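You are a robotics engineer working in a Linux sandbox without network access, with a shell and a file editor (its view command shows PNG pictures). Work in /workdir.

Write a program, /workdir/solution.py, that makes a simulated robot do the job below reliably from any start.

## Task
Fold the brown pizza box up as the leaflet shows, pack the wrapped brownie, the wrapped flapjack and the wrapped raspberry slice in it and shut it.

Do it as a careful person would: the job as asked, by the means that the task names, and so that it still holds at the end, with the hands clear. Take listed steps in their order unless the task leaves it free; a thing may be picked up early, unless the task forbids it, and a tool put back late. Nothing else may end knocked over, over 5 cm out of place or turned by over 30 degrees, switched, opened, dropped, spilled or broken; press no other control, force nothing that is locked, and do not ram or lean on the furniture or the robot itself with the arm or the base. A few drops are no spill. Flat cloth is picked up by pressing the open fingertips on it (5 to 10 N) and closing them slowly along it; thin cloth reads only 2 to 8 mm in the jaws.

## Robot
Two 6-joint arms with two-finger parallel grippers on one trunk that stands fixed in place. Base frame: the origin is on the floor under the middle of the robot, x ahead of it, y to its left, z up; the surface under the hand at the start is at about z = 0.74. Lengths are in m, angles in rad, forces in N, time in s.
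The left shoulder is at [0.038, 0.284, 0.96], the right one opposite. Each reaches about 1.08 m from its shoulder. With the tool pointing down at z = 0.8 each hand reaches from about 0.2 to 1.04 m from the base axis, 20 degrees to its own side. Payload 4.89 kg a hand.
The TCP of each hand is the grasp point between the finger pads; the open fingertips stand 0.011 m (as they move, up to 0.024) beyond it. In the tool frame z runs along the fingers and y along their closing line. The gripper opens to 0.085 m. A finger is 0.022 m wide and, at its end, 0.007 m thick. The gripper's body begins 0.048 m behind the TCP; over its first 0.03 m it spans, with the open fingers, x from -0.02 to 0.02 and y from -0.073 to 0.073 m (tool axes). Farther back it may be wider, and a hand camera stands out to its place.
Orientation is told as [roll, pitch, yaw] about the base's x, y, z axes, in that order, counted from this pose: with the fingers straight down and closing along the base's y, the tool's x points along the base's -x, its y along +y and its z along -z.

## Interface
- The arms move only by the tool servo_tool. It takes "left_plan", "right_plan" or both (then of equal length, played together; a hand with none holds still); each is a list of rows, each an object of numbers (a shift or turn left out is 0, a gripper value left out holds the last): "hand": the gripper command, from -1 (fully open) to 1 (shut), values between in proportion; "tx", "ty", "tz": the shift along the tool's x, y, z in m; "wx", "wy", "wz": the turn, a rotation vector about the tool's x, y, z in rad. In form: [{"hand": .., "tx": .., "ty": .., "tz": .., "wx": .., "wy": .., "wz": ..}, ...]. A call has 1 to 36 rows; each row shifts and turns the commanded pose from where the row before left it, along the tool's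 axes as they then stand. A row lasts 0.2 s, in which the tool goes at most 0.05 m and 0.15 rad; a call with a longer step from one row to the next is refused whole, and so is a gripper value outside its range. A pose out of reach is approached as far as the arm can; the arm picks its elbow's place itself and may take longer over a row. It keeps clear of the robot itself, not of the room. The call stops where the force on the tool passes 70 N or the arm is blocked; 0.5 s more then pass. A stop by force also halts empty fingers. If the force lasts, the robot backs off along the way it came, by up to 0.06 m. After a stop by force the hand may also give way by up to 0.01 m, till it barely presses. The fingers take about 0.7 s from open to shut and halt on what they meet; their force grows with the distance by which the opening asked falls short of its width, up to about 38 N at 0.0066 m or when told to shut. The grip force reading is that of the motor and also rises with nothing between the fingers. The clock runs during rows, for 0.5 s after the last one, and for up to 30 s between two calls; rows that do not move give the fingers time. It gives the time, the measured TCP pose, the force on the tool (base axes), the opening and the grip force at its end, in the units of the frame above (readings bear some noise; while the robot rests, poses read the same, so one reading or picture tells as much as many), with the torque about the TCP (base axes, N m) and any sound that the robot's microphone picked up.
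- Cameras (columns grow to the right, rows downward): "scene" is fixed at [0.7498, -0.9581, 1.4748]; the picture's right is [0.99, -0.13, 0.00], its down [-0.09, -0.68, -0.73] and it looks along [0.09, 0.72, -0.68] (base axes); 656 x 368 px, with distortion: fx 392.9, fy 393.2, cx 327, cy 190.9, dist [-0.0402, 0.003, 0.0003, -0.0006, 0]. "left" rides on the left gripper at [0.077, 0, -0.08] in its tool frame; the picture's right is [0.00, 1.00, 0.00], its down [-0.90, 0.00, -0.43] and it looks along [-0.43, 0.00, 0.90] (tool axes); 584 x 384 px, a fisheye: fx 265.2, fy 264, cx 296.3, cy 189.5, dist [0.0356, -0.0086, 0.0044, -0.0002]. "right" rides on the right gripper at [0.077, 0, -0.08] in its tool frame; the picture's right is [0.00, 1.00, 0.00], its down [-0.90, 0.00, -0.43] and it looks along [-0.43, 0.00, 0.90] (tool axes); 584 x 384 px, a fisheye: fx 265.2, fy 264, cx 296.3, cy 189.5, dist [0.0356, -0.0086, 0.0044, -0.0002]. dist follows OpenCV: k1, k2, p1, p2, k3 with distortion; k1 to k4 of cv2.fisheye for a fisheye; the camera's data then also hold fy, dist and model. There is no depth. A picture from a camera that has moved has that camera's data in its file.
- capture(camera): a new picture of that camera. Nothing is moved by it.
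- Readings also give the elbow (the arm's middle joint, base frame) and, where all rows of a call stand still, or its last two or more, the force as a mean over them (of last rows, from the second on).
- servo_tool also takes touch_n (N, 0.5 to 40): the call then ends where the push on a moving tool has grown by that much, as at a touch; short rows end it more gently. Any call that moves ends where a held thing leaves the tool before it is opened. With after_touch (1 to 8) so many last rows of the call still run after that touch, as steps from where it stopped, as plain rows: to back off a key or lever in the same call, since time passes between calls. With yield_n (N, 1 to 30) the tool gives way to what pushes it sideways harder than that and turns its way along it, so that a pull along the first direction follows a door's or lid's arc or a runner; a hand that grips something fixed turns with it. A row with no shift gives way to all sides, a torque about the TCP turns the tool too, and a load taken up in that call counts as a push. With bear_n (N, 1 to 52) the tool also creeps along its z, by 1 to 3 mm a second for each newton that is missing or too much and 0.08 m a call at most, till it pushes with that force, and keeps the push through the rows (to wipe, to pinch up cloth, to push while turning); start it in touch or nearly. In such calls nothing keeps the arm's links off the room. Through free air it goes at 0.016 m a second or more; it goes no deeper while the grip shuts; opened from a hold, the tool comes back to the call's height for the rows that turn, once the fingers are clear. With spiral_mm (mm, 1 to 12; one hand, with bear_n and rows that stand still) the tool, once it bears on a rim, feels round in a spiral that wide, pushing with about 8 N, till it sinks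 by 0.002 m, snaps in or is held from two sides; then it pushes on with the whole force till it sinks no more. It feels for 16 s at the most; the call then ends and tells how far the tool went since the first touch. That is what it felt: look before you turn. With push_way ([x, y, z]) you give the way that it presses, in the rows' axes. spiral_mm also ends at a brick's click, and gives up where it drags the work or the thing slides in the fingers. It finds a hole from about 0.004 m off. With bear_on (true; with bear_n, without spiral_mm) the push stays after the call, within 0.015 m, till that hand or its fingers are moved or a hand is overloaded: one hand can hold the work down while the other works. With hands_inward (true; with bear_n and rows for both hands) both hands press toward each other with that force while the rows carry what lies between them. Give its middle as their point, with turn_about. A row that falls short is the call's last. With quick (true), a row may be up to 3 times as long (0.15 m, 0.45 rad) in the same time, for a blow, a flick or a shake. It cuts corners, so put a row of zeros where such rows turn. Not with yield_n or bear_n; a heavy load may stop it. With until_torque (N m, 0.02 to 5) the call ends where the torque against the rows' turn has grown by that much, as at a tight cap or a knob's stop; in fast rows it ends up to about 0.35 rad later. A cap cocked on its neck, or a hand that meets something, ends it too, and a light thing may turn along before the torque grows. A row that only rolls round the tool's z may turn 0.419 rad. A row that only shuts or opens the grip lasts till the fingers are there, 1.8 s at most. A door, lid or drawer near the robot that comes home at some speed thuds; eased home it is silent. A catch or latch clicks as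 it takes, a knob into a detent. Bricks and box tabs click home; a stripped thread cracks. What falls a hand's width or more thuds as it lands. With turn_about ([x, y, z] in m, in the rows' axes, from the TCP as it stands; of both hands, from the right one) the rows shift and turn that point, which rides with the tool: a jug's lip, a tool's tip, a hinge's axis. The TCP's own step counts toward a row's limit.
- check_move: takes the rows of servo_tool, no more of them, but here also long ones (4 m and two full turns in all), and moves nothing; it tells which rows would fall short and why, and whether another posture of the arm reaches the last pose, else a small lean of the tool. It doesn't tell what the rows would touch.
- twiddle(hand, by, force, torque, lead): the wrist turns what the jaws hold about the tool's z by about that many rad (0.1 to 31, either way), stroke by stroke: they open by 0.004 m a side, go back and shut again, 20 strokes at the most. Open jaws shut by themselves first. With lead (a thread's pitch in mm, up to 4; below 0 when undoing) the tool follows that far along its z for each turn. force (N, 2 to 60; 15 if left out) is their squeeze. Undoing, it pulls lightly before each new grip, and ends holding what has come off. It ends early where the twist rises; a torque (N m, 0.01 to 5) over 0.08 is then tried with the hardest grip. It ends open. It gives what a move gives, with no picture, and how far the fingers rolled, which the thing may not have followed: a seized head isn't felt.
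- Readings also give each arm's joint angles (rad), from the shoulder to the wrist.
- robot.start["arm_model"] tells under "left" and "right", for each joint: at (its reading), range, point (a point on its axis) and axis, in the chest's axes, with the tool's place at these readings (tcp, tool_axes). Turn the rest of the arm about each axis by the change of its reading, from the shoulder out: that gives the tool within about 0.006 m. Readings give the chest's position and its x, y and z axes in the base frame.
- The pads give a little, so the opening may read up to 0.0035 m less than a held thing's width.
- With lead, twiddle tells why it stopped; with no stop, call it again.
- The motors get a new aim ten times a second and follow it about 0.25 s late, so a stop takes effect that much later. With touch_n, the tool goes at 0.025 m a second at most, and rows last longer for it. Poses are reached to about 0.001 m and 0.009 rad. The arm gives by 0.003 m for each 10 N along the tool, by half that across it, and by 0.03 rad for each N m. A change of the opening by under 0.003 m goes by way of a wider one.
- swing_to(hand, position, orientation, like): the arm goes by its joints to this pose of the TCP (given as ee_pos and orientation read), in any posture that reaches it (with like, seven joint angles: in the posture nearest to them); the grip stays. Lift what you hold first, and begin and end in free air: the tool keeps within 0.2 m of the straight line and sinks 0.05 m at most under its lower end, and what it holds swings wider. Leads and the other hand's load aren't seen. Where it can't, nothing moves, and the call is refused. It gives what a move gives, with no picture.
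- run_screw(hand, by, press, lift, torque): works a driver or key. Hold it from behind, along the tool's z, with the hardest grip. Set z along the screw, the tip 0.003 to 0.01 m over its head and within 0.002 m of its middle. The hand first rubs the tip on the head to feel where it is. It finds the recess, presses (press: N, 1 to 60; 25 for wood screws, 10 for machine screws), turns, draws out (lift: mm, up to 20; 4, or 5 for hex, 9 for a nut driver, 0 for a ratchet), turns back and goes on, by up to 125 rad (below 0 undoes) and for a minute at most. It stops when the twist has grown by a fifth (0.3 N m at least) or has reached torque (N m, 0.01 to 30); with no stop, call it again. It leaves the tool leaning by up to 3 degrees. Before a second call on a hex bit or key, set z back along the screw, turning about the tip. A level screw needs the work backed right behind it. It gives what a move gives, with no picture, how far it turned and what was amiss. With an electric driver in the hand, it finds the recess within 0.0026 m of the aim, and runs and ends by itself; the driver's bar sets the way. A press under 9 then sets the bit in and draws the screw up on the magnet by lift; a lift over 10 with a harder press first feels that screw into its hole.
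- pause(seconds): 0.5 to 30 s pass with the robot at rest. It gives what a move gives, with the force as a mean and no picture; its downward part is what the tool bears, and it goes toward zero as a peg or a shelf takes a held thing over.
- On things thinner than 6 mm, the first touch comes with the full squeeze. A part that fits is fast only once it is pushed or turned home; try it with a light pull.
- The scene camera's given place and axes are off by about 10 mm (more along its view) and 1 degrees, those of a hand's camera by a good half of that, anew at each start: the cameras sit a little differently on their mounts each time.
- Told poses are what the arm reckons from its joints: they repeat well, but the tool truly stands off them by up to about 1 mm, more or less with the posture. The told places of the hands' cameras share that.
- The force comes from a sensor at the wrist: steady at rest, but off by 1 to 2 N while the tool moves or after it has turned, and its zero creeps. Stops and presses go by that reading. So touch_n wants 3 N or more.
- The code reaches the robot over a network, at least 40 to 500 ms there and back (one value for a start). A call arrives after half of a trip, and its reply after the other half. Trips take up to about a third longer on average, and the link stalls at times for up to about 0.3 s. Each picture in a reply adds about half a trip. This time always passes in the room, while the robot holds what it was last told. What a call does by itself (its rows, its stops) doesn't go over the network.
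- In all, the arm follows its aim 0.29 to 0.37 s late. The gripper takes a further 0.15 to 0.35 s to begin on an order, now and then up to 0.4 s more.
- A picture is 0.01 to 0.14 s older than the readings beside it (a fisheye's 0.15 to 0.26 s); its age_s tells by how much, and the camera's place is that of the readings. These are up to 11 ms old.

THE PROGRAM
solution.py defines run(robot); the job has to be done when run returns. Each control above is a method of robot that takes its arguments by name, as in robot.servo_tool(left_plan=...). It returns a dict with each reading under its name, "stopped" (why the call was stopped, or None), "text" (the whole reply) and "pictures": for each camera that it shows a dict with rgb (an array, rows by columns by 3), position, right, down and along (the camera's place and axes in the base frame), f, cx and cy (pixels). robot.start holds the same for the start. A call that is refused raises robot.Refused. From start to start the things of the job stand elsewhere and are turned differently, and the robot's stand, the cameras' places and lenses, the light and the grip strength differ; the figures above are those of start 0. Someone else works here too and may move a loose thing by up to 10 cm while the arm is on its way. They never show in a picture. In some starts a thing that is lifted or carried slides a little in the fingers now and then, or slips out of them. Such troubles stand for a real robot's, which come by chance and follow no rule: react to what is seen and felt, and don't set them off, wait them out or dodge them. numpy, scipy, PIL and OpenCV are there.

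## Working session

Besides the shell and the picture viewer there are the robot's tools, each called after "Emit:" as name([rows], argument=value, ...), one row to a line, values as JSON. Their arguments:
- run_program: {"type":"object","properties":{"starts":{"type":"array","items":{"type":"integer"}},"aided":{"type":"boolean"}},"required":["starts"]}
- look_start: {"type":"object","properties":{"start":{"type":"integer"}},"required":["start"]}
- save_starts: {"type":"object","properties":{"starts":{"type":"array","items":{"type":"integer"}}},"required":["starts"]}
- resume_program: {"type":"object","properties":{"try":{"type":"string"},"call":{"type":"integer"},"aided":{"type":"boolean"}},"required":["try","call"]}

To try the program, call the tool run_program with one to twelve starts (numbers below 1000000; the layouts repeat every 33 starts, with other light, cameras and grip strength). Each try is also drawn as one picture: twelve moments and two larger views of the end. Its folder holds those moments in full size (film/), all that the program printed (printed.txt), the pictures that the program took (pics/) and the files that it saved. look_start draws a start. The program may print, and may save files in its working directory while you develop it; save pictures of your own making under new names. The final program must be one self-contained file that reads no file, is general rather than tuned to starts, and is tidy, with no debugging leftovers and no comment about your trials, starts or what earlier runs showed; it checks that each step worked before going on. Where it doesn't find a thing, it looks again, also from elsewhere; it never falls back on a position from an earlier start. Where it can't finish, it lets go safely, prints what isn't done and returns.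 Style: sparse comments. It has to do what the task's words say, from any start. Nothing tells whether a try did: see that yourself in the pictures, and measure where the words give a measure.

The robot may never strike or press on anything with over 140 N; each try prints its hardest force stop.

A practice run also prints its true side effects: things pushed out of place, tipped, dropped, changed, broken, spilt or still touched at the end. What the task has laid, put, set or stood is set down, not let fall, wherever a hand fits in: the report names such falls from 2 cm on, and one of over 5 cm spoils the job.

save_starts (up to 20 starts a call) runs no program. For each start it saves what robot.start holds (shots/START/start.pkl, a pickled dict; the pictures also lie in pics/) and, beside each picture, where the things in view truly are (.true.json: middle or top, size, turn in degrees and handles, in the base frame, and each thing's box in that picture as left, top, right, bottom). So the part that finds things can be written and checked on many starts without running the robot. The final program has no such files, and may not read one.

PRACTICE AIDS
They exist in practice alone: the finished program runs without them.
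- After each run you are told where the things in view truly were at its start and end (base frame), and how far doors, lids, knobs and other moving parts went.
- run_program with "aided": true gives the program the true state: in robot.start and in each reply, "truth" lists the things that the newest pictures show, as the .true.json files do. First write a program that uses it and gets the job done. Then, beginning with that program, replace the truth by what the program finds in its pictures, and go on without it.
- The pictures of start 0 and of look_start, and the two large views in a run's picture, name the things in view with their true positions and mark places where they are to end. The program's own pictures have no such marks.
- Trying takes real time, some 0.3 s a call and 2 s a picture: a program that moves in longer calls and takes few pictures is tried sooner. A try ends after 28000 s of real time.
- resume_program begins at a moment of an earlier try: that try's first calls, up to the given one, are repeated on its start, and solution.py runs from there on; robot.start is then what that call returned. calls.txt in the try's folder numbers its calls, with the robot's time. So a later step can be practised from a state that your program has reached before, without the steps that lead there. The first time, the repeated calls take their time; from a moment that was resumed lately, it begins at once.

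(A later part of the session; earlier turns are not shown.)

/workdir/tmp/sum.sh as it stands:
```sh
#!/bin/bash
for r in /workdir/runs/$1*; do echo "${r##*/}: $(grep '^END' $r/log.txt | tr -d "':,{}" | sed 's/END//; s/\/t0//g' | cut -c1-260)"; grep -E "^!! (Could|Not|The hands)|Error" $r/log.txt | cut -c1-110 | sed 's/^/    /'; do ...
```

Emit:
run_program(starts=[500,503,521,522,523,524,525,526], aided=true)

```text
start 500: the program ran to its end; ended at 1146 s after 519 calls; force stops 0; side effects: none; picture: runs/049_start500/film.png
truly, at the start (base frame, m): brown pizza box middle [0.769, -0.077, 0.741], turned -166.0 degrees; wrapped brownie middle [0.647, 0.213, 0.751], turned 63.0 degrees; brown pizza box inside top [0.769, -0.079, 0.743], turned -166.0 degrees; wrapped flapjack middle [0.819, 0.32, 0.751], turned 121.0 degrees; wrapped raspberry slice middle [0.975, 0.304, 0.751], turned -144.0 degrees; brown pizza box right side middle [0.655, -0.105, 0.741], turned to 0.0 degrees (shut 90.0, open 0.0); brown pizza box right front ear middle [0.626, 0.014, 0.741], turned to -0.0 degrees (shut 90.0, open 0.0); brown pizza box right back ear middle [0.684, -0.223, 0.741], turned to 0.0 degrees (shut 90.0, open 0.0); brown pizza box front wall middle [0.74, 0.042, 0.741], turned to -0.0 degrees (shut 90.0, open 0.0); brown pizza box wall top middle [0.733, 0.07, 0.741], turned to -0.0 degrees (shut 90.0, open 0.0); brown pizza box inner wall middle [0.726, 0.097, 0.741], turned to 0.0 degrees (shut 90.0, open 0.0); brown pizza box back wall middle [0.798, -0.196, 0.741], turned to -0.0 degrees (shut 90.0, open 0.0); brown pizza box right lid wing middle [0.722, -0.338, 0.741], turned to 0.0 degrees (shut 90.0, open 0.0)
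truly, at the end (base frame, m): brown pizza box middle [0.744, -0.002, 0.741], turned 179.0 degrees; brown pizza box wall top middle [0.745, 0.092, 0.792], turned to 92.0 degrees (shut 90.0, open 0.0); brown pizza box back wall middle [0.743, -0.099, 0.767], turned to 87.6 degrees (shut 90.0, open 0.0); brown pizza box front wall middle [0.745, 0.095, 0.767], turned to 89.4 degrees (shut 90.0, open 0.0); brown pizza box inner wall middle [0.745, 0.088, 0.767], turned to 87.2 degrees (shut 90.0, open 0.0); brown pizza box lid flap middle [0.745, 0.083, 0.771], turned to 87.1 degrees (shut 90.0, open 0.0)
truly, parts that move: brown pizza box right side turns from 90 (shut) to 0 (open) degrees: 0 at the start, 0 to 142.9 on the way, 89.5 at the end; brown pizza box right front ear turns from 90 (shut) to 0 (open) degrees: -0 at the start, -19 to 155.9 on the way, 89.6 at the end; brown pizza box right back ear turns from 90 (shut) to 0 (open) degrees: 0 at the start, -18.9 to 154.9 on the way, 89.9 at the end; brown pizza box front wall turns from 90 (shut) to 0 (open) degrees: -0 at the start, -0.1 to 90.6 on the way, 89.4 at the end; brown pizza box wall top turns from 90 (shut) to 0 (open) degrees: -0 at the start, -0.1 to 93.9 on the way, 92 at the end; brown pizza box inner wall turns from 90 (shut) to 0 (open) degrees: 0 at the start, 0 to 126 on the way, 87.2 at the end; brown pizza box back wall turns from 90 (shut) to 0 (open) degrees: -0 at the start, -1.1 to 90.5 on the way, 87.6 at the end; brown pizza box right lid wing turns from 90 (shut) to 0 (open) degrees: 0 at the start, 0 to 156.6 on the way, 89.7 at the end
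The box is folded, packed and shut.

start 503: the program ran to its end; ended at 1350 s after 740 calls; force stops 0; side effects: none; picture: runs/049_start503/film.png
truly, at the start (base frame, m): brown pizza box middle [0.788, -0.231, 0.741], turned 5.0 degrees; wrapped brownie middle [0.686, 0.27, 0.751], turned -85.0 degrees; brown pizza box inside top [0.788, -0.229, 0.743], turned 5.0 degrees; wrapped flapjack middle [0.935, 0.048, 0.751], turned 71.0 degrees; wrapped raspberry slice middle [0.903, 0.209, 0.751], turned 96.0 degrees; brown pizza box left side middle [0.672, -0.241, 0.741], turned to 0.0 degrees (shut 90.0, open 0.0); brown pizza box left back ear middle [0.661, -0.12, 0.741], turned to 0.0 degrees (shut 90.0, open 0.0); brown pizza box left front ear middle [0.683, -0.363, 0.741], turned to -0.0 degrees (shut 90.0, open 0.0); brown pizza box back wall middle [0.777, -0.109, 0.741], turned to -0.0 degrees (shut 90.0, open 0.0); brown pizza box front wall middle [0.8, -0.352, 0.741], turned to -0.0 degrees (shut 90.0, open 0.0); brown pizza box left lid wing middle [0.659, 0.001, 0.741], turned to 0.0 degrees (shut 90.0, open 0.0); brown pizza box wall top middle [0.802, -0.381, 0.741], turned to -0.0 degrees (shut 90.0, open 0.0); brown pizza box lid flap middle [0.756, 0.12, 0.741], turned to 0.0 degrees (shut 90.0, open 0.0); brown pizza box inner wall middle [0.805, -0.409, 0.741], turned to 0.0 degrees (shut 90.0, open 0.0); brown pizza box lid middle [0.766, 0.008, 0.741], turned to 0.0 degrees (shut 90.0, open 0.0); brown pizza box right side middle [0.905, -0.22, 0.741], turned to 0.0 degrees (shut 90.0, open 0.0)
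truly, at the end (base frame, m): brown pizza box middle [0.743, -0.008, 0.741], turned 180.0 degrees; brown pizza box right back ear middle [0.679, -0.1, 0.767], turned to 90.6 degrees (shut 90.0, open 0.0); brown pizza box wall top middle [0.744, 0.086, 0.793], turned to 90.0 degrees (shut 90.0, open 0.0); brown pizza box back wall middle [0.743, -0.105, 0.767], turned to 87.8 degrees (shut 90.0, open 0.0); brown pizza box front wall middle [0.744, 0.089, 0.767], turned to 89.4 degrees (shut 90.0, open 0.0); brown pizza box inner wall middle [0.744, 0.082, 0.767], turned to 89.2 degrees (shut 90.0, open 0.0); brown pizza box lid flap middle [0.744, 0.078, 0.77], turned to 87.1 degrees (shut 90.0, open 0.0)
truly, parts that move: brown pizza box left side turns from 90 (shut) to 0 (open) degrees: 0 at the start, 0 to 141.7 on the way, 89.3 at the end; brown pizza box left back ear turns from 90 (shut) to 0 (open) degrees: 0 at the start, -14.8 to 153.1 on the way, 89.4 at the end; brown pizza box left front ear turns from 90 (shut) to 0 (open) degrees: -0 at the start, -14.8 to 153.5 on the way, 89.6 at the end; brown pizza box back wall turns from 90 (shut) to 0 (open) degrees: -0 at the start, -1.2 to 90.5 on the way, 87.8 at the end; brown pizza box front wall turns from 90 (shut) to 0 (open) degrees: -0 at the start, -0.1 to 90.5 on the way, 89.4 at the end; brown pizza box left lid wing turns from 90 (shut) to 0 (open) degrees: 0 at the start, 0 to 154.3 on the way, 91.9 at the end; brown pizza box wall top turns from 90 (shut) to 0 (open) degrees: -0 at the start, -0.2 to 92 on the way, 90 at the end; brown pizza box lid flap turns from 90 (shut) to 0 (open) degrees: 0 at the start, 0 to 110.7 on the way, 87.1 at the end
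The box is folded, packed and shut.

start 521: the program ran to its end; ended at 996 s after 561 calls; force stops 0; side effects: none; picture: runs/049_start521/film.png
truly, at the start (base frame, m): brown pizza box middle [0.83, -0.157, 0.741], turned -179.0 degrees; wrapped brownie middle [0.731, 0.234, 0.751], turned 26.0 degrees; brown pizza box inside top [0.83, -0.159, 0.743], turned -179.0 degrees; wrapped flapjack middle [0.954, 0.092, 0.751], turned -133.0 degrees; wrapped raspberry slice middle [0.866, 0.299, 0.751], turned -111.0 degrees; brown pizza box right side middle [0.713, -0.159, 0.741], turned to 0.0 degrees (shut 90.0, open 0.0); brown pizza box right back ear middle [0.715, -0.28, 0.741], turned to 0.0 degrees (shut 90.0, open 0.0); brown pizza box right front ear middle [0.711, -0.036, 0.741], turned to -0.0 degrees (shut 90.0, open 0.0); brown pizza box inner wall middle [0.827, 0.023, 0.741], turned to 0.0 degrees (shut 90.0, open 0.0); brown pizza box wall top middle [0.828, -0.006, 0.741], turned to -0.0 degrees (shut 90.0, open 0.0); brown pizza box right lid wing middle [0.726, -0.401, 0.741], turned to 0.0 degrees (shut 90.0, open 0.0); brown pizza box back wall middle [0.832, -0.279, 0.741], turned to -0.0 degrees (shut 90.0, open 0.0); brown pizza box front wall middle [0.828, -0.035, 0.741], turned to -0.0 degrees (shut 90.0, open 0.0)
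truly, at the end (base frame, m): brown pizza box middle [0.745, -0.002, 0.741], turned 179.0 degrees; brown pizza box wall top middle [0.747, 0.091, 0.793], turned to 90.5 degrees (shut 90.0, open 0.0); brown pizza box back wall middle [0.743, -0.1, 0.767], turned to 87.7 degrees (shut 90.0, open 0.0); brown pizza box front wall middle [0.747, 0.095, 0.767], turned to 89.4 degrees (shut 90.0, open 0.0); brown pizza box inner wall middle [0.747, 0.087, 0.767], turned to 88.7 degrees (shut 90.0, open 0.0)
truly, parts that move: brown pizza box right side turns from 90 (shut) to 0 (open) degrees: 0 at the start, 0 to 140.9 on the way, 89.4 at the end; brown pizza box right back ear turns from 90 (shut) to 0 (open) degrees: 0 at the start, -13 to 156 on the way, 91 at the end; brown pizza box right front ear turns from 90 (shut) to 0 (open) degrees: -0 at the start, -13 to 154.9 on the way, 89.6 at the end; brown pizza box inner wall turns from 90 (shut) to 0 (open) degrees: 0 at the start, 0 to 124.9 on the way, 88.7 at the end; brown pizza box wall top turns from 90 (shut) to 0 (open) degrees: -0 at the start, -0.1 to 92.1 on the way, 90.5 at the end; brown pizza box right lid wing turns from 90 (shut) to 0 (open) degrees: 0 at the start, 0 to 154.3 on the way, 88.6 at the end; brown pizza box back wall turns from 90 (shut) to 0 (open) degrees: -0 at the start, -1.3 to 90.5 on the way, 87.7 at the end; brown pizza box front wall turns from 90 (shut) to 0 (open) degrees: -0 at the start, -0.1 to 90.6 on the way, 89.4 at the end
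The box is folded, packed and shut.

start 522: the program ran to its end; ended at 976 s after 514 calls; force stops 0; side effects: none; picture: runs/049_start522/film.png
truly, at the start (base frame, m): brown pizza box middle [0.794, -0.061, 0.741], turned 161.0 degrees; wrapped brownie middle [0.667, 0.2, 0.751], turned 9.0 degrees; brown pizza box inside top [0.794, -0.063, 0.743], turned 161.0 degrees; wrapped flapjack middle [0.724, 0.317, 0.751], turned -92.0 degrees; wrapped raspberry slice middle [0.868, 0.276, 0.751], turned -25.0 degrees; brown pizza box right back ear middle [0.643, -0.137, 0.741], turned to 0.0 degrees (shut 90.0, open 0.0); brown pizza box right lid wing middle [0.612, -0.254, 0.741], turned to 0.0 degrees (shut 90.0, open 0.0); brown pizza box right side middle [0.684, -0.022, 0.741], turned to 0.0 degrees (shut 90.0, open 0.0); brown pizza box back wall middle [0.754, -0.176, 0.741], turned to -0.0 degrees (shut 90.0, open 0.0); brown pizza box lid middle [0.714, -0.287, 0.741], turned to 0.0 degrees (shut 90.0, open 0.0); brown pizza box lid flap middle [0.677, -0.393, 0.741], turned to 0.0 degrees (shut 90.0, open 0.0); brown pizza box right front ear middle [0.725, 0.093, 0.741], turned to -0.0 degrees (shut 90.0, open 0.0); brown pizza box left back ear middle [0.864, -0.215, 0.741], turned to 0.0 degrees (shut 90.0, open 0.0); brown pizza box left lid wing middle [0.814, -0.326, 0.741], turned to 0.0 degrees (shut 90.0, open 0.0); brown pizza box front wall middle [0.835, 0.054, 0.741], turned to -0.0 degrees (shut 90.0, open 0.0); brown pizza box left side middle [0.905, -0.1, 0.741], turned to 0.0 degrees (shut 90.0, open 0.0)
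truly, at the end (base frame, m): brown pizza box right back ear middle [0.682, -0.1, 0.767], turned to 90.2 degrees (shut 90.0, open 0.0); brown pizza box wall top middle [0.747, 0.086, 0.792], turned to 91.6 degrees (shut 90.0, open 0.0); brown pizza box back wall middle [0.745, -0.106, 0.767], turned to 87.6 degrees (shut 90.0, open 0.0); brown pizza box front wall middle [0.747, 0.089, 0.767], turned to 89.4 degrees (shut 90.0, open 0.0)
truly, parts that move: brown pizza box right back ear turns from 90 (shut) to 0 (open) degrees: 0 at the start, -14.4 to 156 on the way, 90.2 at the end; brown pizza box right lid wing turns from 90 (shut) to 0 (open) degrees: 0 at the start, 0 to 156.1 on the way, 89.6 at the end; brown pizza box right side turns from 90 (shut) to 0 (open) degrees: 0 at the start, 0 to 141.5 on the way, 89.5 at the end; brown pizza box back wall turns from 90 (shut) to 0 (open) degrees: -0 at the start, -1.1 to 90.5 on the way, 87.6 at the end; brown pizza box lid turns from 90 (shut) to 0 (open) degrees: 0 at the start, -2.3 to 92.6 on the way, 92.6 at the end; brown pizza box lid flap turns from 90 (shut) to 0 (open) degrees: 0 at the start, 0 to 112.3 on the way, 87.1 at the end; brown pizza box right front ear turns from 90 (shut) to 0 (open) degrees: -0 at the start, -14.4 to 153.7 on the way, 89.6 at the end; brown pizza box left back ear turns from 90 (shut) to 0 (open) degrees: 0 at the start, -13.9 to 155.6 on the way, 90.3 at the end
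The box is folded, packed and shut.

start 523: the program ran to its end; ended at 1356 s after 708 calls; force stops 0; side effects: none; picture: runs/049_start523/film.png
truly, at the start (base frame, m): brown pizza box middle [0.805, -0.194, 0.741], turned -163.0 degrees; wrapped brownie middle [0.945, 0.203, 0.751], turned 29.0 degrees; brown pizza box inside top [0.806, -0.196, 0.743], turned -163.0 degrees; wrapped flapjack middle [0.763, 0.089, 0.751], turned -91.0 degrees; wrapped raspberry slice middle [0.974, 0.069, 0.751], turned 172.0 degrees; brown pizza box right side middle [0.694, -0.229, 0.741], turned to 0.0 degrees (shut 90.0, open 0.0); brown pizza box right front ear middle [0.657, -0.112, 0.741], turned to -0.0 degrees (shut 90.0, open 0.0); brown pizza box right back ear middle [0.73, -0.345, 0.741], turned to 0.0 degrees (shut 90.0, open 0.0); brown pizza box front wall middle [0.769, -0.077, 0.741], turned to -0.0 degrees (shut 90.0, open 0.0); brown pizza box back wall middle [0.842, -0.311, 0.741], turned to -0.0 degrees (shut 90.0, open 0.0); brown pizza box wall top middle [0.76, -0.05, 0.741], turned to -0.0 degrees (shut 90.0, open 0.0); brown pizza box inner wall middle [0.752, -0.023, 0.741], turned to 0.0 degrees (shut 90.0, open 0.0); brown pizza box right lid wing middle [0.776, -0.458, 0.741], turned to 0.0 degrees (shut 90.0, open 0.0); brown pizza box left side middle [0.917, -0.159, 0.741], turned to 0.0 degrees (shut 90.0, open 0.0); brown pizza box lid middle [0.877, -0.422, 0.741], turned to 0.0 degrees (shut 90.0, open 0.0); brown pizza box left front ear middle [0.88, -0.042, 0.741], turned to -0.0 degrees (shut 90.0, open 0.0)
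truly, at the end (base frame, m): brown pizza box middle [0.745, -0.009, 0.741], turned 179.0 degrees; brown pizza box back wall middle [0.744, -0.106, 0.767], turned to 87.6 degrees (shut 90.0, open 0.0); brown pizza box wall top middle [0.745, 0.085, 0.792], turned to 91.8 degrees (shut 90.0, open 0.0); brown pizza box front wall middle [0.745, 0.088, 0.767], turned to 89.4 degrees (shut 90.0, open 0.0); brown pizza box inner wall middle [0.745, 0.081, 0.767], turned to 87.4 degrees (shut 90.0, open 0.0)
truly, parts that move: brown pizza box right side turns from 90 (shut) to 0 (open) degrees: 0 at the start, -0.1 to 144.1 on the way, 89.5 at the end; brown pizza box right front ear turns from 90 (shut) to 0 (open) degrees: -0 at the start, -22.1 to 155.9 on the way, 89.6 at the end; brown pizza box right back ear turns from 90 (shut) to 0 (open) degrees: 0 at the start, -22.1 to 155.9 on the way, 90 at the end; brown pizza box front wall turns from 90 (shut) to 0 (open) degrees: -0 at the start, -0.1 to 90.6 on the way, 89.4 at the end; brown pizza box back wall turns from 90 (shut) to 0 (open) degrees: -0 at the start, -1.1 to 90.5 on the way, 87.6 at the end; brown pizza box wall top turns from 90 (shut) to 0 (open) degrees: -0 at the start, -0 to 93.1 on the way, 91.8 at the end; brown pizza box inner wall turns from 90 (shut) to 0 (open) degrees: 0 at the start, 0 to 129.1 on the way, 87.4 at the end; brown pizza box right lid wing turns from 90 (shut) to 0 (open) degrees: 0 at the start, 0 to 155.3 on the way, 90.5 at the end
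Could not lock the inner wall yet: the tabs did not click into their slots.
Could not lock the inner wall yet: the tabs did not click into their slots.
Could not lock the inner wall yet: the tabs did not click into their slots.
The box is folded, packed and shut.

start 524: the program ran to its end; ended at 1045 s after 551 calls; force stops 0; side effects: none; picture: runs/049_start524/film.png
truly, at the start (base frame, m): brown pizza box middle [0.74, -0.139, 0.741], turned 179.0 degrees; wrapped brownie middle [0.676, 0.226, 0.751], turned 152.0 degrees; brown pizza box inside top [0.74, -0.141, 0.743], turned 179.0 degrees; wrapped flapjack middle [0.891, 0.317, 0.751], turned 137.0 degrees; wrapped raspberry slice middle [0.852, 0.176, 0.751], turned -73.0 degrees; brown pizza box right side middle [0.623, -0.138, 0.741], turned to 0.0 degrees (shut 90.0, open 0.0); brown pizza box right back ear middle [0.621, -0.259, 0.741], turned to 0.0 degrees (shut 90.0, open 0.0); brown pizza box back wall middle [0.738, -0.262, 0.741], turned to -0.0 degrees (shut 90.0, open 0.0); brown pizza box right front ear middle [0.625, -0.015, 0.741], turned to -0.0 degrees (shut 90.0, open 0.0); brown pizza box right lid wing middle [0.629, -0.38, 0.741], turned to 0.0 degrees (shut 90.0, open 0.0); brown pizza box front wall middle [0.742, -0.017, 0.741], turned to -0.0 degrees (shut 90.0, open 0.0); brown pizza box lid middle [0.736, -0.379, 0.741], turned to 0.0 degrees (shut 90.0, open 0.0); brown pizza box left side middle [0.857, -0.141, 0.741], turned to 0.0 degrees (shut 90.0, open 0.0); brown pizza box left back ear middle [0.855, -0.263, 0.741], turned to 0.0 degrees (shut 90.0, open 0.0); brown pizza box wall top middle [0.742, 0.012, 0.741], turned to -0.0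 degrees (shut 90.0, open 0.0); brown pizza box inner wall middle [0.743, 0.04, 0.741], turned to 0.0 degrees (shut 90.0, open 0.0)
truly, at the end (base frame, m): brown pizza box wall top middle [0.745, 0.09, 0.793], turned to 89.6 degrees (shut 90.0, open 0.0); brown pizza box back wall middle [0.745, -0.101, 0.767], turned to 87.4 degrees (shut 90.0, open 0.0); brown pizza box front wall middle [0.745, 0.094, 0.767], turned to 89.4 degrees (shut 90.0, open 0.0); brown pizza box lid flap middle [0.745, 0.082, 0.776], turned to 88.2 degrees (shut 90.0, open 0.0)
truly, parts that move: brown pizza box right side turns from 90 (shut) to 0 (open) degrees: 0 at the start, 0 to 143 on the way, 89.2 at the end; brown pizza box right back ear turns from 90 (shut) to 0 (open) degrees: 0 at the start, -19.1 to 157.4 on the way, 89.4 at the end; brown pizza box back wall turns from 90 (shut) to 0 (open) degrees: -0 at the start, -1.2 to 90.5 on the way, 87.4 at the end; brown pizza box right front ear turns from 90 (shut) to 0 (open) degrees: -0 at the start, -19.1 to 154.4 on the way, 89.6 at the end; brown pizza box right lid wing turns from 90 (shut) to 0 (open) degrees: 0 at the start, 0 to 155.8 on the way, 91.7 at the end; brown pizza box front wall turns from 90 (shut) to 0 (open) degrees: -0 at the start, -0.1 to 90.5 on the way, 89.4 at the end; brown pizza box lid turns from 90 (shut) to 0 (open) degrees: 0 at the start, -2.2 to 91.2 on the way, 91.2 at the end; brown pizza box left side turns from 90 (shut) to 0 (open) degrees: 0 at the start, 0 to 140.8 on the way, 89.2 at the end
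Could not fold the sides up yet: the raspberry slice slipped out of the fingers.
The box is folded, packed and shut.

start 525: the program ran to its end; ended at 1053 s after 566 calls; force stops 0; side effects: none; picture: runs/049_start525/film.png
truly, at the start (base frame, m): brown pizza box middle [0.754, -0.179, 0.741], turned -179.0 degrees; wrapped brownie middle [0.745, 0.097, 0.751], turned -173.0 degrees; brown pizza box inside top [0.754, -0.181, 0.743], turned -179.0 degrees; wrapped flapjack middle [0.759, 0.212, 0.751], turned -162.0 degrees; wrapped raspberry slice middle [0.944, 0.096, 0.751], turned 25.0 degrees; brown pizza box right side middle [0.637, -0.181, 0.741], turned to 0.0 degrees (shut 90.0, open 0.0); brown pizza box right back ear middle [0.639, -0.303, 0.741], turned to 0.0 degrees (shut 90.0, open 0.0); brown pizza box back wall middle [0.756, -0.301, 0.741], turned to -0.0 degrees (shut 90.0, open 0.0); brown pizza box right front ear middle [0.635, -0.059, 0.741], turned to -0.0 degrees (shut 90.0, open 0.0); brown pizza box front wall middle [0.752, -0.057, 0.741], turned to -0.0 degrees (shut 90.0, open 0.0); brown pizza box left side middle [0.871, -0.177, 0.741], turned to 0.0 degrees (shut 90.0, open 0.0); brown pizza box wall top middle [0.751, -0.028, 0.741], turned to -0.0 degrees (shut 90.0, open 0.0); brown pizza box left back ear middle [0.873, -0.299, 0.741], turned to 0.0 degrees (shut 90.0, open 0.0); brown pizza box lid middle [0.758, -0.418, 0.741], turned to 0.0 degrees (shut 90.0, open 0.0); brown pizza box right lid wing middle [0.651, -0.424, 0.741], turned to 0.0 degrees (shut 90.0, open 0.0); brown pizza box inner wall middle [0.751, 0.0, 0.741], turned to 0.0 degrees (shut 90.0, open 0.0)
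truly, at the end (base frame, m): brown pizza box middle [0.743, -0.008, 0.741], turned 180.0 degrees; brown pizza box wall top middle [0.743, 0.085, 0.792], turned to 92.4 degrees (shut 90.0, open 0.0); brown pizza box back wall middle [0.742, -0.106, 0.767], turned to 87.5 degrees (shut 90.0, open 0.0); brown pizza box front wall middle [0.743, 0.089, 0.767], turned to 89.5 degrees (shut 90.0, open 0.0); brown pizza box inner wall middle [0.743, 0.081, 0.767], turned to 86.8 degrees (shut 90.0, open 0.0); brown pizza box lid flap middle [0.743, 0.077, 0.772], turned to 87.3 degrees (shut 90.0, open 0.0)
truly, parts that move: brown pizza box right side turns from 90 (shut) to 0 (open) degrees: 0 at the start, -0.1 to 143.1 on the way, 89.6 at the end; brown pizza box right back ear turns from 90 (shut) to 0 (open) degrees: 0 at the start, -19.5 to 154.1 on the way, 89.8 at the end; brown pizza box back wall turns from 90 (shut) to 0 (open) degrees: -0 at the start, -1.3 to 90.5 on the way, 87.5 at the end; brown pizza box right front ear turns from 90 (shut) to 0 (open) degrees: -0 at the start, -19.5 to 153.5 on the way, 89.6 at the end; brown pizza box front wall turns from 90 (shut) to 0 (open) degrees: -0 at the start, -0.1 to 90.6 on the way, 89.5 at the end; brown pizza box left side turns from 90 (shut) to 0 (open) degrees: 0 at the start, 0 to 141.7 on the way, 89.6 at the end; brown pizza box wall top turns from 90 (shut) to 0 (open) degrees: -0 at the start, -0.1 to 93.7 on the way, 92.4 at the end; brown pizza box left back ear turns from 90 (shut) to 0 (open) degrees: 0 at the start, -14.8 to 156 on the way, 89.6 at the end
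The box is folded, packed and shut.

start 526: the program ran to its end; ended at 1175 s after 656 calls; force stops 0; side effects: none; picture: runs/049_start526/film.png
truly, at the start (base frame, m): brown pizza box middle [0.797, -0.177, 0.741], turned -175.0 degrees; wrapped brownie middle [0.715, 0.356, 0.751], turned 70.0 degrees; brown pizza box inside top [0.797, -0.178, 0.743], turned -175.0 degrees; wrapped flapjack middle [0.869, 0.124, 0.751], turned 4.0 degrees; wrapped raspberry slice middle [1.035, 0.15, 0.751], turned -173.0 degrees; brown pizza box right back ear middle [0.69, -0.307, 0.741], turned to 0.0 degrees (shut 90.0, open 0.0); brown pizza box right side middle [0.68, -0.186, 0.741], turned to 0.0 degrees (shut 90.0, open 0.0); brown pizza box right front ear middle [0.67, -0.064, 0.741], turned to -0.0 degrees (shut 90.0, open 0.0); brown pizza box right lid wing middle [0.709, -0.427, 0.741], turned to 0.0 degrees (shut 90.0, open 0.0); brown pizza box back wall middle [0.807, -0.299, 0.741], turned to -0.0 degrees (shut 90.0, open 0.0); brown pizza box lid middle [0.816, -0.415, 0.741], turned to 0.0 degrees (shut 90.0, open 0.0); brown pizza box front wall middle [0.787, -0.055, 0.741], turned to -0.0 degrees (shut 90.0, open 0.0); brown pizza box wall top middle [0.785, -0.026, 0.741], turned to -0.0 degrees (shut 90.0, open 0.0); brown pizza box inner wall middle [0.783, 0.002, 0.741], turned to 0.0 degrees (shut 90.0, open 0.0); brown pizza box left back ear middle [0.923, -0.289, 0.741], turned to 0.0 degrees (shut 90.0, open 0.0); brown pizza box left side middle [0.914, -0.167, 0.741], turned to 0.0 degrees (shut 90.0, open 0.0)
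truly, at the end (base frame, m): brown pizza box middle [0.743, -0.009, 0.741], turned 180.0 degrees; brown pizza box wall top middle [0.744, 0.084, 0.792], turned to 91.8 degrees (shut 90.0, open 0.0); brown pizza box back wall middle [0.743, -0.107, 0.767], turned to 87.5 degrees (shut 90.0, open 0.0); brown pizza box front wall middle [0.744, 0.088, 0.767], turned to 89.4 degrees (shut 90.0, open 0.0); brown pizza box inner wall middle [0.744, 0.08, 0.767], turned to 87.4 degrees (shut 90.0, open 0.0); brown pizza box lid flap middle [0.744, 0.076, 0.771], turned to 87.2 degrees (shut 90.0, open 0.0)
truly, parts that move: brown pizza box right back ear turns from 90 (shut) to 0 (open) degrees: 0 at the start, -16.3 to 152.5 on the way, 89.6 at the end; brown pizza box right side turns from 90 (shut) to 0 (open) degrees: 0 at the start, 0 to 142 on the way, 89.5 at the end; brown pizza box right front ear turns from 90 (shut) to 0 (open) degrees: -0 at the start, -16.4 to 154.5 on the way, 89.6 at the end; brown pizza box right lid wing turns from 90 (shut) to 0 (open) degrees: 0 at the start, 0 to 154.4 on the way, 89.9 at the end; brown pizza box back wall turns from 90 (shut) to 0 (open) degrees: -0 at the start, -0.8 to 90.5 on the way, 87.5 at the end; brown pizza box lid turns from 90 (shut) to 0 (open) degrees: 0 at the start, -2.5 to 92.5 on the way, 92.5 at the end; brown pizza box front wall turns from 90 (shut) to 0 (open) degrees: -0 at the start, -0.1 to 90.5 on the way, 89.4 at the end; brown pizza box wall top turns from 90 (shut) to 0 (open) degrees: -0 at the start, -0 to 93.4 on the way, 91.8 at the end
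Could not fold the front wall up yet: the front stands at only 0 degrees.
Could not lock the inner wall yet: the tabs did not click into their slots.
The box is folded, packed and shut.
```

```bash
cd /workdir; tmp/sum.sh 049
```

```text
049_start500:  box (744-2741)-1 brow (74547754)-1 flap (744-9754)179 rasp (741-60754)179 RS 90 RFE 90 RBE 90 FW 89 WT 92 IW 87 BW 88 RW 90 LID 93 FLAP 87 LW 93 LBE 90 LS 90 LFE 90
049_start503:  box (743-8741)0 brow (74539754)0 flap (742-5754)0 rasp (742-64754)179 LS 89 LBE 89 LFE 90 BW 88 FW 89 LW 92 WT 90 FLAP 87 IW 89 LID 93 RS 89 RFE 90 RBE 91 RW 90
049_start521:  box (745-2741)-1 brow (74648754)-1 flap (744-5754)179 rasp (745-61754)178 RS 89 RBE 91 RFE 90 IW 89 WT 90 RW 89 BW 88 FW 89 LID 93 LBE 90 FLAP 87 LW 93 LS 89 LFE 90
049_start522:  box (746-8741)-1 brow (74841754)0 flap (746-11754)180 rasp (744-67754)-1 RBE 90 RW 90 RS 90 BW 88 LID 93 FLAP 87 RFE 90 LBE 90 LW 93 FW 89 LS 90 IW 88 WT 92 LFE 90
049_start523:  box (745-9741)-1 brow (74444754)-1 flap (745-8754)2 rasp (742-67754)179 RS 90 RFE 90 RBE 90 FW 89 BW 88 WT 92 IW 87 RW 90 LS 90 LID 93 LFE 90 LBE 90 LW 93 FLAP 87
    !! Could not lock the inner wall yet: the tabs did not click into their slots.
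    !! Could not lock the inner wall yet: the tabs did not click into their slots.
    !! Could not lock the inner wall yet: the tabs did not click into their slots.
049_start524:  box (745-3741)0 brow (74351754)180 flap (744-9754)180 rasp (745-59754)0 RS 89 RBE 89 BW 87 RFE 90 RW 92 FW 89 LID 91 LS 89 LBE 89 WT 90 IW 90 LW 92 FLAP 88 LFE 90
    !! Could not fold the sides up yet: the raspberry slice slipped out of the fingers.
049_start525:  box (743-8741)0 brow (74440754)180 flap (741-13754)179 rasp (741-67754)-1 RS 90 RBE 90 BW 88 RFE 90 FW 90 LS 90 WT 92 LBE 90 LID 92 RW 89 IW 87 LW 92 LFE 90 FLAP 87
049_start526:  box (743-9741)0 brow (74440754)0 flap (741-16754)0 rasp (742-67754)179 RBE 90 RS 90 RFE 90 RW 90 BW 88 LID 92 FW 89 WT 92 IW 87 LBE 90 LS 90 LW 92 LFE 90 FLAP 87
    !! Could not fold the front wall up yet: the front stands at only 0 degrees.
    !! Could not lock the inner wall yet: the tabs did not click into their slots.
```

```bash
cd /workdir && awk '/^== step 8/,/^== step 10/' runs/049_start523/log.txt | grep -v "^   fit" | cut -c1-190 | head -150
```

```text
== step 8 fold the front wall up () call 233 real 675
#234 489s front.nudge_side.travel L(126.9,60.5,37.4) F(-1,0,0) w0
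#235 490s front.nudge_side.travel L(126.6,59.7,38.8) F(-1,1,0) w0
#236 492s front.nudge_side L(116.1,60.1,38.4) F(-1,0,1) w0 LS=85
#237 493s nudge_side.rise.shift L(116.2,60.4,73.5) F(-1,1,0) w0
#238 496s front.nudge_side.travel L(-126.7,59.5,39.1) F(-1,1,1) w0
#239 497s front.nudge_side.travel L(-126.4,60.4,37.3) F(-1,0,-0) w0
#240 500s front.nudge_side L(-116.4,59.5,36.9) F(-1,0,-0) w0 box=(749,-79,741)3/t0 RS=86
#241 501s nudge_side.rise.shift L(-116.9,59.5,71.3) F(-1,1,0) w0
#242 503s front.pry.travel L(-0.4,168.2,72.3) F(-0,-0,1) w85
#243 504s front.pry.travel L(-0.0,167.7,73.4) F(-0,0,0) w85
#245 505s pry.check.look p245_l
#246 505s pry.check.look p246_r
#247 510s front.pry.lower L(0.0,167.1,5.8) F(0,-0,0) w85
#248 512s front.pry L(-0.2,160.3,2.5) F(-2,14,4) w86
#249 514s front.pry L(0.5,141.0,41.9) F(-1,12,8) w86 box=(749,-80,741)3/t0 IW=37 WT=15
#250 521s front L(-0.4,37.6,66.7) F(0,1,2) w85 IW=85 WT=11 FW=72
#252 525s front L(-0.6,105.1,107.4) F(1,-0,-0) w85 IW=48 WT=3 FW=37
#253 528s confirm.watch.travel L(-0.3,198.7,190.1) F(2,-10,1) w85
#254 530s confirm.watch.travel L(-0.7,200.1,189.6) F(1,-11,0) w85
#256 531s confirm.check.look p256_l
#257 531s confirm.check.look p257_r
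   angle front 36.0 true 37.1
== step 9 lock the inner wall () call 257 real 749
#258 536s roll.travel L(-46.1,214.3,100.7) F(-0,1,-0) w47
#259 537s roll L(-45.7,215.1,46.7) F(0,1,-0) w47
#260 542s roll L(-46.1,81.1,59.7) F(-1,1,1) w47 WT=8 IW=69 FW=90
#261 544s roll L(-45.5,78.6,48.2) F(1,1,2) w48 WT=11 IW=84 FW=91
#262 546s roll L(-45.4,79.5,38.9) F(1,-0,3) w45 IW=98 FW=90
#263 548s roll L(-45.9,82.2,31.8) F(-0,-0,3) w39 RFE=90 WT=12 IW=115 FW=87 LFE=89
#264 550s roll L(-46.2,84.0,25.8) F(1,-3,2) w32 IW=129 FW=90 LS=86 LFE=90
#265 551s roll L(-46.2,85.4,23.3) F(2,-8,1) w25 WT=21 RS=87 LS=87
#266 553s roll L(-46.4,88.3,20.8) F(2,-8,1) w20 WT=34 IW=127
#267 555s roll L(-46.1,91.8,17.9) F(0,-7,5) w14 IW=124 WT=50 FW=91 RS=88 LS=88
#268 557s roll L(-46.4,92.0,14.9) F(1,-6,2) w10 IW=122 WT=56
#269 558s roll.rise.shift R(-1.7,-47.6,62.6) F(-0,0,-0) w85 box=(750,-77,741)3/t0 IW=121 FW=90
#270 559s roll.rise.settle R(-1.8,-47.7,62.9) F(-0,0,0) w85 IW=120
#271 562s roll.thumb.travel R(64.4,88.1,71.8) F(0,0,1) w0 box=(749,-77,741)3/t0
#272 564s roll.thumb R(64.0,88.2,60.4) F(-0,0,0) w0
#273 565s roll.thumb R(63.9,87.9,54.8) F(-0,-0,1) w0
#274 566s roll.thumb R(63.8,88.0,54.5) F(-2,-1,7) w0
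#275 567s roll.thumb R(64.1,88.4,54.0) F(-3,-1,12) w0 box=(750,-77,742)3/t0 WT=57
#276 568s roll.thumb R(64.1,88.4,53.8) F(-5,-1,18) w0 IW=118 WT=59
#277 570s roll.thumb R(64.1,88.5,53.2) F(-5,-1,21) w0 IW=113 WT=65 BW=-1
#278 571s roll.thumb R(64.2,88.4,52.7) F(-7,-2,25) w0 IW=109 WT=70
#279 572s roll.thumb R(64.4,88.6,52.9) F(-8,-3,31) w0 box=(750,-77,742)3/t1
#280 573s roll.thumb R(64.5,88.8,52.8) F(-10,-3,36) w0 box=(751,-77,742)3/t1
#281 574s roll.thumb R(64.1,88.6,90.2) F(-0,0,0) w0 box=(751,-77,742)3/t0 IW=112 WT=66 BW=0
#282 577s roll.grip L(-46.3,94.7,14.9) F(1,-1,-0) w39 box=(749,-69,741)2/t0 RFE=89 IW=98 FW=88 WT=50 LFE=89
#283 578s roll.rise.shift L(-46.2,94.9,106.4) F(1,0,-1) w39 box=(748,-76,741)4/t0 LFE=88 IW=74 RFE=88 WT=38 LS=85 FW=52 RS=86 RBE=91
#284 579s roll.settle L(-46.2,94.9,106.4) F(0,-0,-0) w39
!! Could not lock the inner wall yet: the tabs did not click into their slots.
#285 581s let_go.rise.shift L(-46.3,95.2,177.9) F(1,-0,-0) w39
#286 582s let_go.settle L(-46.4,95.1,177.7) F(1,-0,-1) w39
#287 583s let_go.rise.shift R(64.1,88.4,177.5) F(0,0,-1) w0
#288 584s let_go.settle R(64.1,88.5,177.6) F(0,0,-0) w0
#289 588s overlook.go.travel R(-57.2,-197.4,279.3) F(1,3,-1) w85
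#290 589s overlook.go.travel R(-56.6,-198.4,279.4) F(2,2,-1) w85
#292 590s find_box.overlook.look p292_r
#293 593s overlook.go.travel L(-33.9,260.6,279.3) F(1,-1,-1) w85
#294 594s overlook.go.travel L(-33.0,261.4,279.3) F(1,-1,-1) w85
#296 595s find_box.overlook.look p296_l
#297 598s overlook.go.travel L(-29.1,257.4,279.3) F(1,-0,-1) w85
#299 599s find_bars.overlook.look p299_l
   bar brow [945. 202.] 29 err [ 0.2 -1.1] -0.2
   bar flap [684. 311.] 90 err [ 3.1 -1. ] -0.3
   bar rasp [975.  67.] 171 err [ 0.7 -2.3] -0.8
#300 604s roll.watch.travel L(-0.1,200.1,189.6) F(1,-10,0) w85
#301 608s roll.hold.travel R(1.0,-48.7,68.4) F(-0,0,1) w85
#302 610s roll.hold.travel R(-0.4,-48.4,69.5) F(-0,-0,0) w85
#304 611s hold.check.look p304_l
#305 611s hold.check.look p305_r
#306 613s roll.hold R(-0.6,-48.5,69.5) F(0,-0,0) w85
#307 616s roll.hold.lower R(-0.2,-48.0,7.4) F(-0,-0,0) w85
#308 618s roll.hold.bear R(0.8,-48.0,4.9) F(-8,0,43) w86
#309 623s roll.travel L(-44.8,214.5,101.1) F(-0,-0,-1) w47
#310 624s roll L(-44.6,214.4,47.1) F(0,-0,-0) w47
#311 629s roll L(-44.4,83.2,64.6) F(-1,4,8) w48 IW=71 WT=43 FW=62 LFE=96
#312 631s roll L(-44.3,79.1,49.8) F(1,1,3) w51 RFE=89 WT=42 IW=63 FW=84 LFE=92
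#313 633s roll L(-44.5,79.8,38.3) F(-1,-1,1) w45 RFE=90 WT=40 IW=80 LFE=89
#314 636s roll L(-44.6,76.9,37.1) F(0,-12,10) w42 RFE=89 WT=24 IW=97 FW=80 RS=87 LS=87 LFE=88
#315 638s roll L(-44.6,78.2,31.8) F(1,-20,10) w36 box=(748,-75,741)4/t0 WT=22 IW=110 FW=83 RS=90 LS=90 LFE=89
#316 639s roll L(-44.4,88.1,21.0) F(-0,-2,-2) w24 box=(749,-73,741)3/t0 RFE=90 WT=46 IW=122 FW=90 LFE=90
#317 641s roll L(-44.9,90.5,20.1) F(1,-7,2) w19 WT=56 IW=121 LS=89
#318 643s roll L(-45.1,90.1,19.3) F(1,-13,5) w15 WT=60 IW=120 LS=90
#319 645s roll L(-44.7,89.1,19.1) F(1,-15,7) w12 IW=119
#320 646s roll.rise.shift R(-0.3,-48.1,62.6) F(-0,0,-0) w85 box=(748,-65,741)3/t0 IW=118 WT=59 LS=89
#321 647s roll.rise.settle R(-0.3,-48.0,62.6) F(-0,-0,0) w85
#322 650s roll.thumb.travel R(63.9,87.9,72.4) F(-0,0,0) w0 box=(748,-66,741)3/t0
#323 652s roll.thumb R(63.9,88.0,60.5) F(-0,-0,0) w0
#324 653s roll.thumb R(64.0,87.7,54.7) F(-0,0,2) w0 box=(748,-66,742)3/t0
#325 654s roll.thumb R(64.0,87.8,54.4) F(-2,-0,8) w0
#326 655s roll.thumb R(64.0,87.9,53.7) F(-3,-0,13) w0 IW=115 WT=64 RS=89
#327 656s roll.thumb R(64.1,87.9,53.0) F(-4,-1,16) w0 box=(749,-66,742)3/t0 IW=110 WT=68 LS=88
#328 657s roll.thumb R(64.2,88.2,52.9) F(-5,-2,21) w0 IW=109 WT=69 BW=-1
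#329 658s roll.thumb R(64.3,88.2,52.8) F(-8,-2,26) w0 WT=70
#330 660s roll.thumb R(64.4,88.2,52.7) F(-6,-0,31) w0 BW=0
#331 660s roll.thumb R(64.4,88.4,52.6) F(-8,-1,36) w0 BW=-1
#332 662s roll.thumb R(63.2,88.2,90.1) F(-0,0,-0) w0 box=(749,-66,741)3/t0 IW=111 WT=67 BW=0
#333 664s roll.grip L(-45.2,95.1,15.7) F(1,-1,-0) w40 box=(748,-56,741)2/t0 RFE=89 IW=97 FW=87 WT=51 LFE=89 RS=88
#334 666s roll.rise.shift L(-45.8,95.0,106.3) F(1,-1,-1) w39 box=(748,-65,742)5/t0 LFE=88 IW=74 RFE=88 WT=39 FW=52 LS=85 RS=86
#335 667s roll.settle L(-45.7,95.0,106.1) F(1,-0,-0) w39
!! Could not lock the inner wall yet: the tabs did not click into their slots.
#336 668s let_go.rise.shift L(-45.5,95.1,177.3) F(1,-0,-1) w39
#337 670s let_go.settle L(-45.5,95.1,177.5) F(1,0,-0) w39
#338 671s let_go.rise.shift R(63.1,88.2,177.1) F(0,0,-0) w0
#339 672s let_go.settle R(63.2,88.3,177.3) F(0,0,0) w0
#340 676s overlook.go.travel R(-56.8,-209.6,278.6) F(2,2,-1) w85
#342 677s find_box.overlook.look p342_r
#343 680s overlook.go.travel L(-31.5,249.3,279.3) F(1,-1,-1) w85
#345 681s find_box.overlook.look p345_l
#346 683s overlook.go.travel L(-26.5,246.6,279.2) F(1,-1,-1) w85
#347 684s overlook.go.travel L(-25.9,247.0,279.1) F(1,-1,-1) w85
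#349 686s find_bars.overlook.look p349_l
   bar brow [946. 202.] 29 err [ 0.5 -0.8] 0.2
   bar flap [684. 311.] 90 err [ 3.2 -0.8] -0.3
   bar rasp [975.  67.] 171 err [ 0.7 -2.1] -1.0
#350 691s roll.watch.travel L(0.3,199.5,190.0) F(1,-10,1) w85
#351 695s roll.hold.travel R(1.0,-47.9,69.2) F(-1,-0,1) w85
#352 696s roll.hold.travel R(0.1,-48.6,68.1) F(-0,0,0) w85
#354 697s hold.check.look p354_l
#355 697s hold.check.look p355_r
#356 700s roll.hold R(0.1,-48.5,68.3) F(0,-0,0) w85
#357 703s roll.hold.lower R(-0.4,-47.8,6.7) F(-1,1,0) w85
#358 705s roll.hold.bear R(0.4,-47.6,5.0) F(-9,2,44) w86 box=(748,-65,741)5/t0
#359 710s roll.travel L(-44.2,214.1,101.3) F(-0,1,-1) w47
#360 711s roll.travel L(-45.3,214.2,99.9) F(0,-0,-1) w47 box=(749,-65,741)5/t0
#361 712s roll L(-45.2,214.5,46.6) F(0,0,-1) w47
#362 717s roll L(-45.1,82.1,63.7) F(-1,5,8) w49 IW=67 WT=46 FW=66 LS=86 LFE=104
#363 719s roll L(-44.7,78.3,49.3) F(0,2,2) w51 RFE=89 WT=41 IW=64 FW=86 LS=85 LFE=92
#364 721s roll L(-44.5,79.6,38.6) F(-0,0,0) w45 RFE=91 IW=78 FW=84 LFE=89 stop 3 (left hand): the held thing left the tool;  one
#365 722s roll L(-45.3,78.6,39.0) F(-0,0,0) w44 IW=77 FW=83
#366 724s roll L(-45.9,79.7,33.2) F(-1,-5,2) w39 RFE=89 WT=34 IW=96 FW=86 LS=86
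#367 726s roll L(-46.0,83.6,25.5) F(-0,-2,0) w32 WT=48 FW=88 IW=107 RS=88 LS=88
#368 728s roll L(-46.1,87.0,23.3) F(2,-4,0) w25 RFE=90 WT=55 FW=90 IW=116 LFE=90
#369 729s roll L(-45.9,87.6,23.1) F(1,-10,4) w20 WT=58 IW=118
#370 731s roll L(-45.9,87.1,21.8) F(2,-17,8) w15 WT=62
#371 732s roll L(-45.7,86.2,21.1) F(2,-19,10) w13 box=(749,-64,741)5/t0 WT=63 IW=117
#372 734s roll.rise.shift R(-1.4,-48.4,63.4) F(-0,0,-0) w85 box=(748,-55,741)4/t0 IW=116 WT=61
#373 735s roll.rise.settle R(-1.2,-48.3,63.4) F(-0,0,-0) w85
#374 737s roll.thumb.travel R(65.2,88.0,72.5) F(-1,1,0) w0 box=(748,-55,742)4/t0 IW=117
#375 738s roll.thumb.travel R(64.3,87.1,72.0) F(-0,1,1) w0 box=(748,-56,741)4/t0
#376 740s roll.thumb R(64.3,87.6,59.9) F(-0,0,0) w0
#377 741s roll.thumb R(64.3,87.4,54.8) F(-1,0,2) w0 box=(748,-56,742)4/t0
#378 742s roll.thumb R(64.3,87.6,54.5) F(-3,-0,10) w0 IW=116
#379 743s roll.thumb R(64.5,87.7,54.1) F(-3,-0,13) w0 IW=115 WT=63
#380 744s roll.thumb R(64.4,87.8,53.5) F(-5,-1,18) w0 IW=109 WT=69
#381 745s roll.thumb R(64.5,88.0,53.5) F(-6,-1,22) w0 BW=-1
#382 746s roll.thumb R(64.6,88.3,53.4) F(-8,-2,27) w0 box=(749,-56,742)4/t1
#383 747s roll.thumb R(64.8,88.4,53.3) F(-9,-2,32) w0 box=(749,-56,743)4/t1 WT=70
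```

```bash
cd /workdir && awk '/^== step 8/,/^== step 10/' runs/049_start523/log.txt | grep -v "^   fit" | cut -c1-170 | tail -n +151 | grep -vE "overlook|let_go|^   bar" | head -75
```

```text
#384 748s roll.thumb R(64.9,88.4,53.2) F(-8,-2,38) w0 box=(749,-56,742)4/t1
#385 750s roll.thumb R(64.0,87.4,89.4) F(-1,0,-0) w0 box=(749,-56,741)4/t0 IW=111 WT=67 BW=0
#386 752s roll.grip L(-46.2,93.5,16.2) F(1,-1,-0) w40 box=(748,-48,741)3/t0 RFE=89 IW=98 FW=88 WT=51 LFE=89
#387 754s roll.rise.shift L(-46.2,93.7,107.3) F(2,-0,-1) w39 box=(747,-57,741)4/t0 LFE=88 IW=74 RFE=88 WT=39 FW=52 LS=85 RS=86 LBE=89
#388 755s roll.settle L(-46.0,93.4,107.1) F(1,-0,-1) w39
!! Could not lock the inner wall yet: the tabs did not click into their slots.
#403 778s roll.watch.travel L(-0.8,199.9,189.8) F(1,-10,0) w85
#404 782s roll.hold.travel R(0.1,-47.8,69.5) F(-1,1,0) w85
#406 784s hold.check.look p406_l
#407 784s hold.check.look p407_r
#408 786s roll.hold R(0.6,-48.3,69.5) F(-0,-0,0) w85
#409 789s roll.hold.lower R(0.5,-47.2,7.2) F(0,0,1) w85
#410 791s roll.hold.bear R(1.1,-47.2,5.1) F(-9,2,44) w86
#411 796s roll.travel L(-45.7,214.3,101.4) F(0,0,-2) w47
#412 797s roll L(-46.5,214.1,46.7) F(-0,0,-1) w47
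#413 802s roll L(-45.3,82.7,64.1) F(-1,5,9) w48 IW=69 WT=45 FW=60 LFE=97
#414 804s roll L(-44.8,78.5,49.9) F(2,2,3) w51 RFE=92 WT=48 IW=62 FW=79 LS=86 LFE=96
#415 806s roll L(-45.2,79.8,41.2) F(2,1,3) w49 RFE=88 WT=46 IW=74 FW=80 RS=87 LS=88 LFE=90
#416 808s roll L(-45.0,80.5,35.2) F(1,-3,6) w44 RFE=89 WT=45 IW=91 FW=84 RS=89 LS=89 LFE=89
#417 810s roll L(-45.1,81.5,30.1) F(2,-9,6) w38 RFE=90 WT=41 IW=112 FW=88 LFE=90
#418 812s roll L(-45.1,85.8,26.2) F(1,-5,6) w34 box=(748,-57,741)4/t0 WT=57 IW=114 FW=90
#419 813s roll L(-45.1,88.4,26.0) F(3,-7,8) w34 WT=64
#420 814s roll L(-45.0,89.8,23.5) F(2,-9,10) w35 WT=68 IW=112
#421 816s roll L(-44.8,89.8,21.3) F(3,-8,10) w36
#422 817s roll.rise.shift R(0.5,-47.7,63.5) F(-0,0,-0) w85 box=(747,-54,741)4/t0
#423 818s roll.rise.settle R(0.5,-47.7,63.8) F(-0,0,0) w85
#424 820s roll.thumb.travel R(63.9,88.1,72.4) F(0,0,1) w0 box=(747,-53,741)4/t0
#425 822s roll.thumb R(63.4,88.4,60.0) F(0,0,0) w0
#426 823s roll.thumb R(63.2,88.3,55.7) F(-0,1,4) w0
#427 824s roll.thumb R(63.6,88.3,55.5) F(-2,-0,10) w0
#428 826s roll.thumb R(63.4,88.2,55.0) F(-4,-1,15) w0 IW=108 WT=72
#429 826s roll.thumb R(63.5,88.3,54.4) F(-5,-1,19) w0 IW=102 WT=78
#430 828s roll.thumb R(63.6,88.4,54.1) F(-6,-1,23) w0 box=(747,-53,742)4/t0 IW=101 WT=80 heard: click, click
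#431 829s roll.thumb R(63.6,88.5,54.0) F(-8,-2,29) w0
#432 830s roll.thumb R(63.8,88.3,53.6) F(-10,-3,33) w0 IW=98 WT=82
#433 831s roll.thumb R(63.8,88.5,52.9) F(-11,-4,38) w0 IW=93 WT=88 BW=-1
#434 832s roll.thumb R(63.4,88.1,89.9) F(-0,0,-0) w0 box=(747,-52,741)4/t0 IW=91 WT=89 BW=0
#435 835s roll.grip L(-46.8,94.2,15.6) F(1,-0,-1) w40 box=(747,-53,742)4/t0 FW=89 IW=92 WT=88
#436 836s roll.rise.shift L(-45.9,94.2,106.7) F(1,0,-1) w40
#437 838s roll.settle L(-45.9,94.1,106.6) F(1,-0,-1) w40
#438 842s roll.watch.travel L(0.3,200.0,189.9) F(1,-10,0) w85
#439 843s roll.thumb.travel R(-10.2,88.4,72.0) F(-0,1,0) w0
#440 845s roll.thumb R(-10.3,88.5,59.9) F(-0,0,0) w0
#441 846s roll.thumb R(-10.2,88.5,54.1) F(-0,0,0) w0
#442 847s roll.thumb R(-10.2,88.6,53.8) F(-2,-1,8) w0
#443 848s roll.thumb R(-10.1,88.7,53.7) F(-4,-1,14) w0
#444 849s roll.thumb R(-10.1,88.8,53.7) F(-5,-1,18) w0
#445 850s roll.thumb R(-10.0,89.0,53.6) F(-7,-2,22) w0 FW=90
#446 851s roll.thumb R(-9.9,89.1,53.2) F(-8,-3,28) w0 WT=90 IW=90 BW=-1
#447 852s roll.thumb R(-9.8,88.9,53.2) F(-10,-3,34) w0 WT=91 IW=89
#448 854s roll.thumb R(-9.7,88.9,53.0) F(-9,-2,37) w0 box=(748,-52,742)4/t0 WT=93 IW=87 RS=90 LS=90
#449 855s roll.thumb R(-10.1,88.4,89.4) F(0,0,0) w0 IW=86 BW=0
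#450 857s roll.watch.travel R(0.3,-164.8,190.9) F(-0,1,-0) w85
#451 858s roll.watch.travel R(0.4,-164.2,190.0) F(-1,1,-0) w85
#453 860s roll.check.look p453_l
#454 860s roll.check.look p454_r
== step 10 fold the wings up (-1,) call 454 real 1217
```

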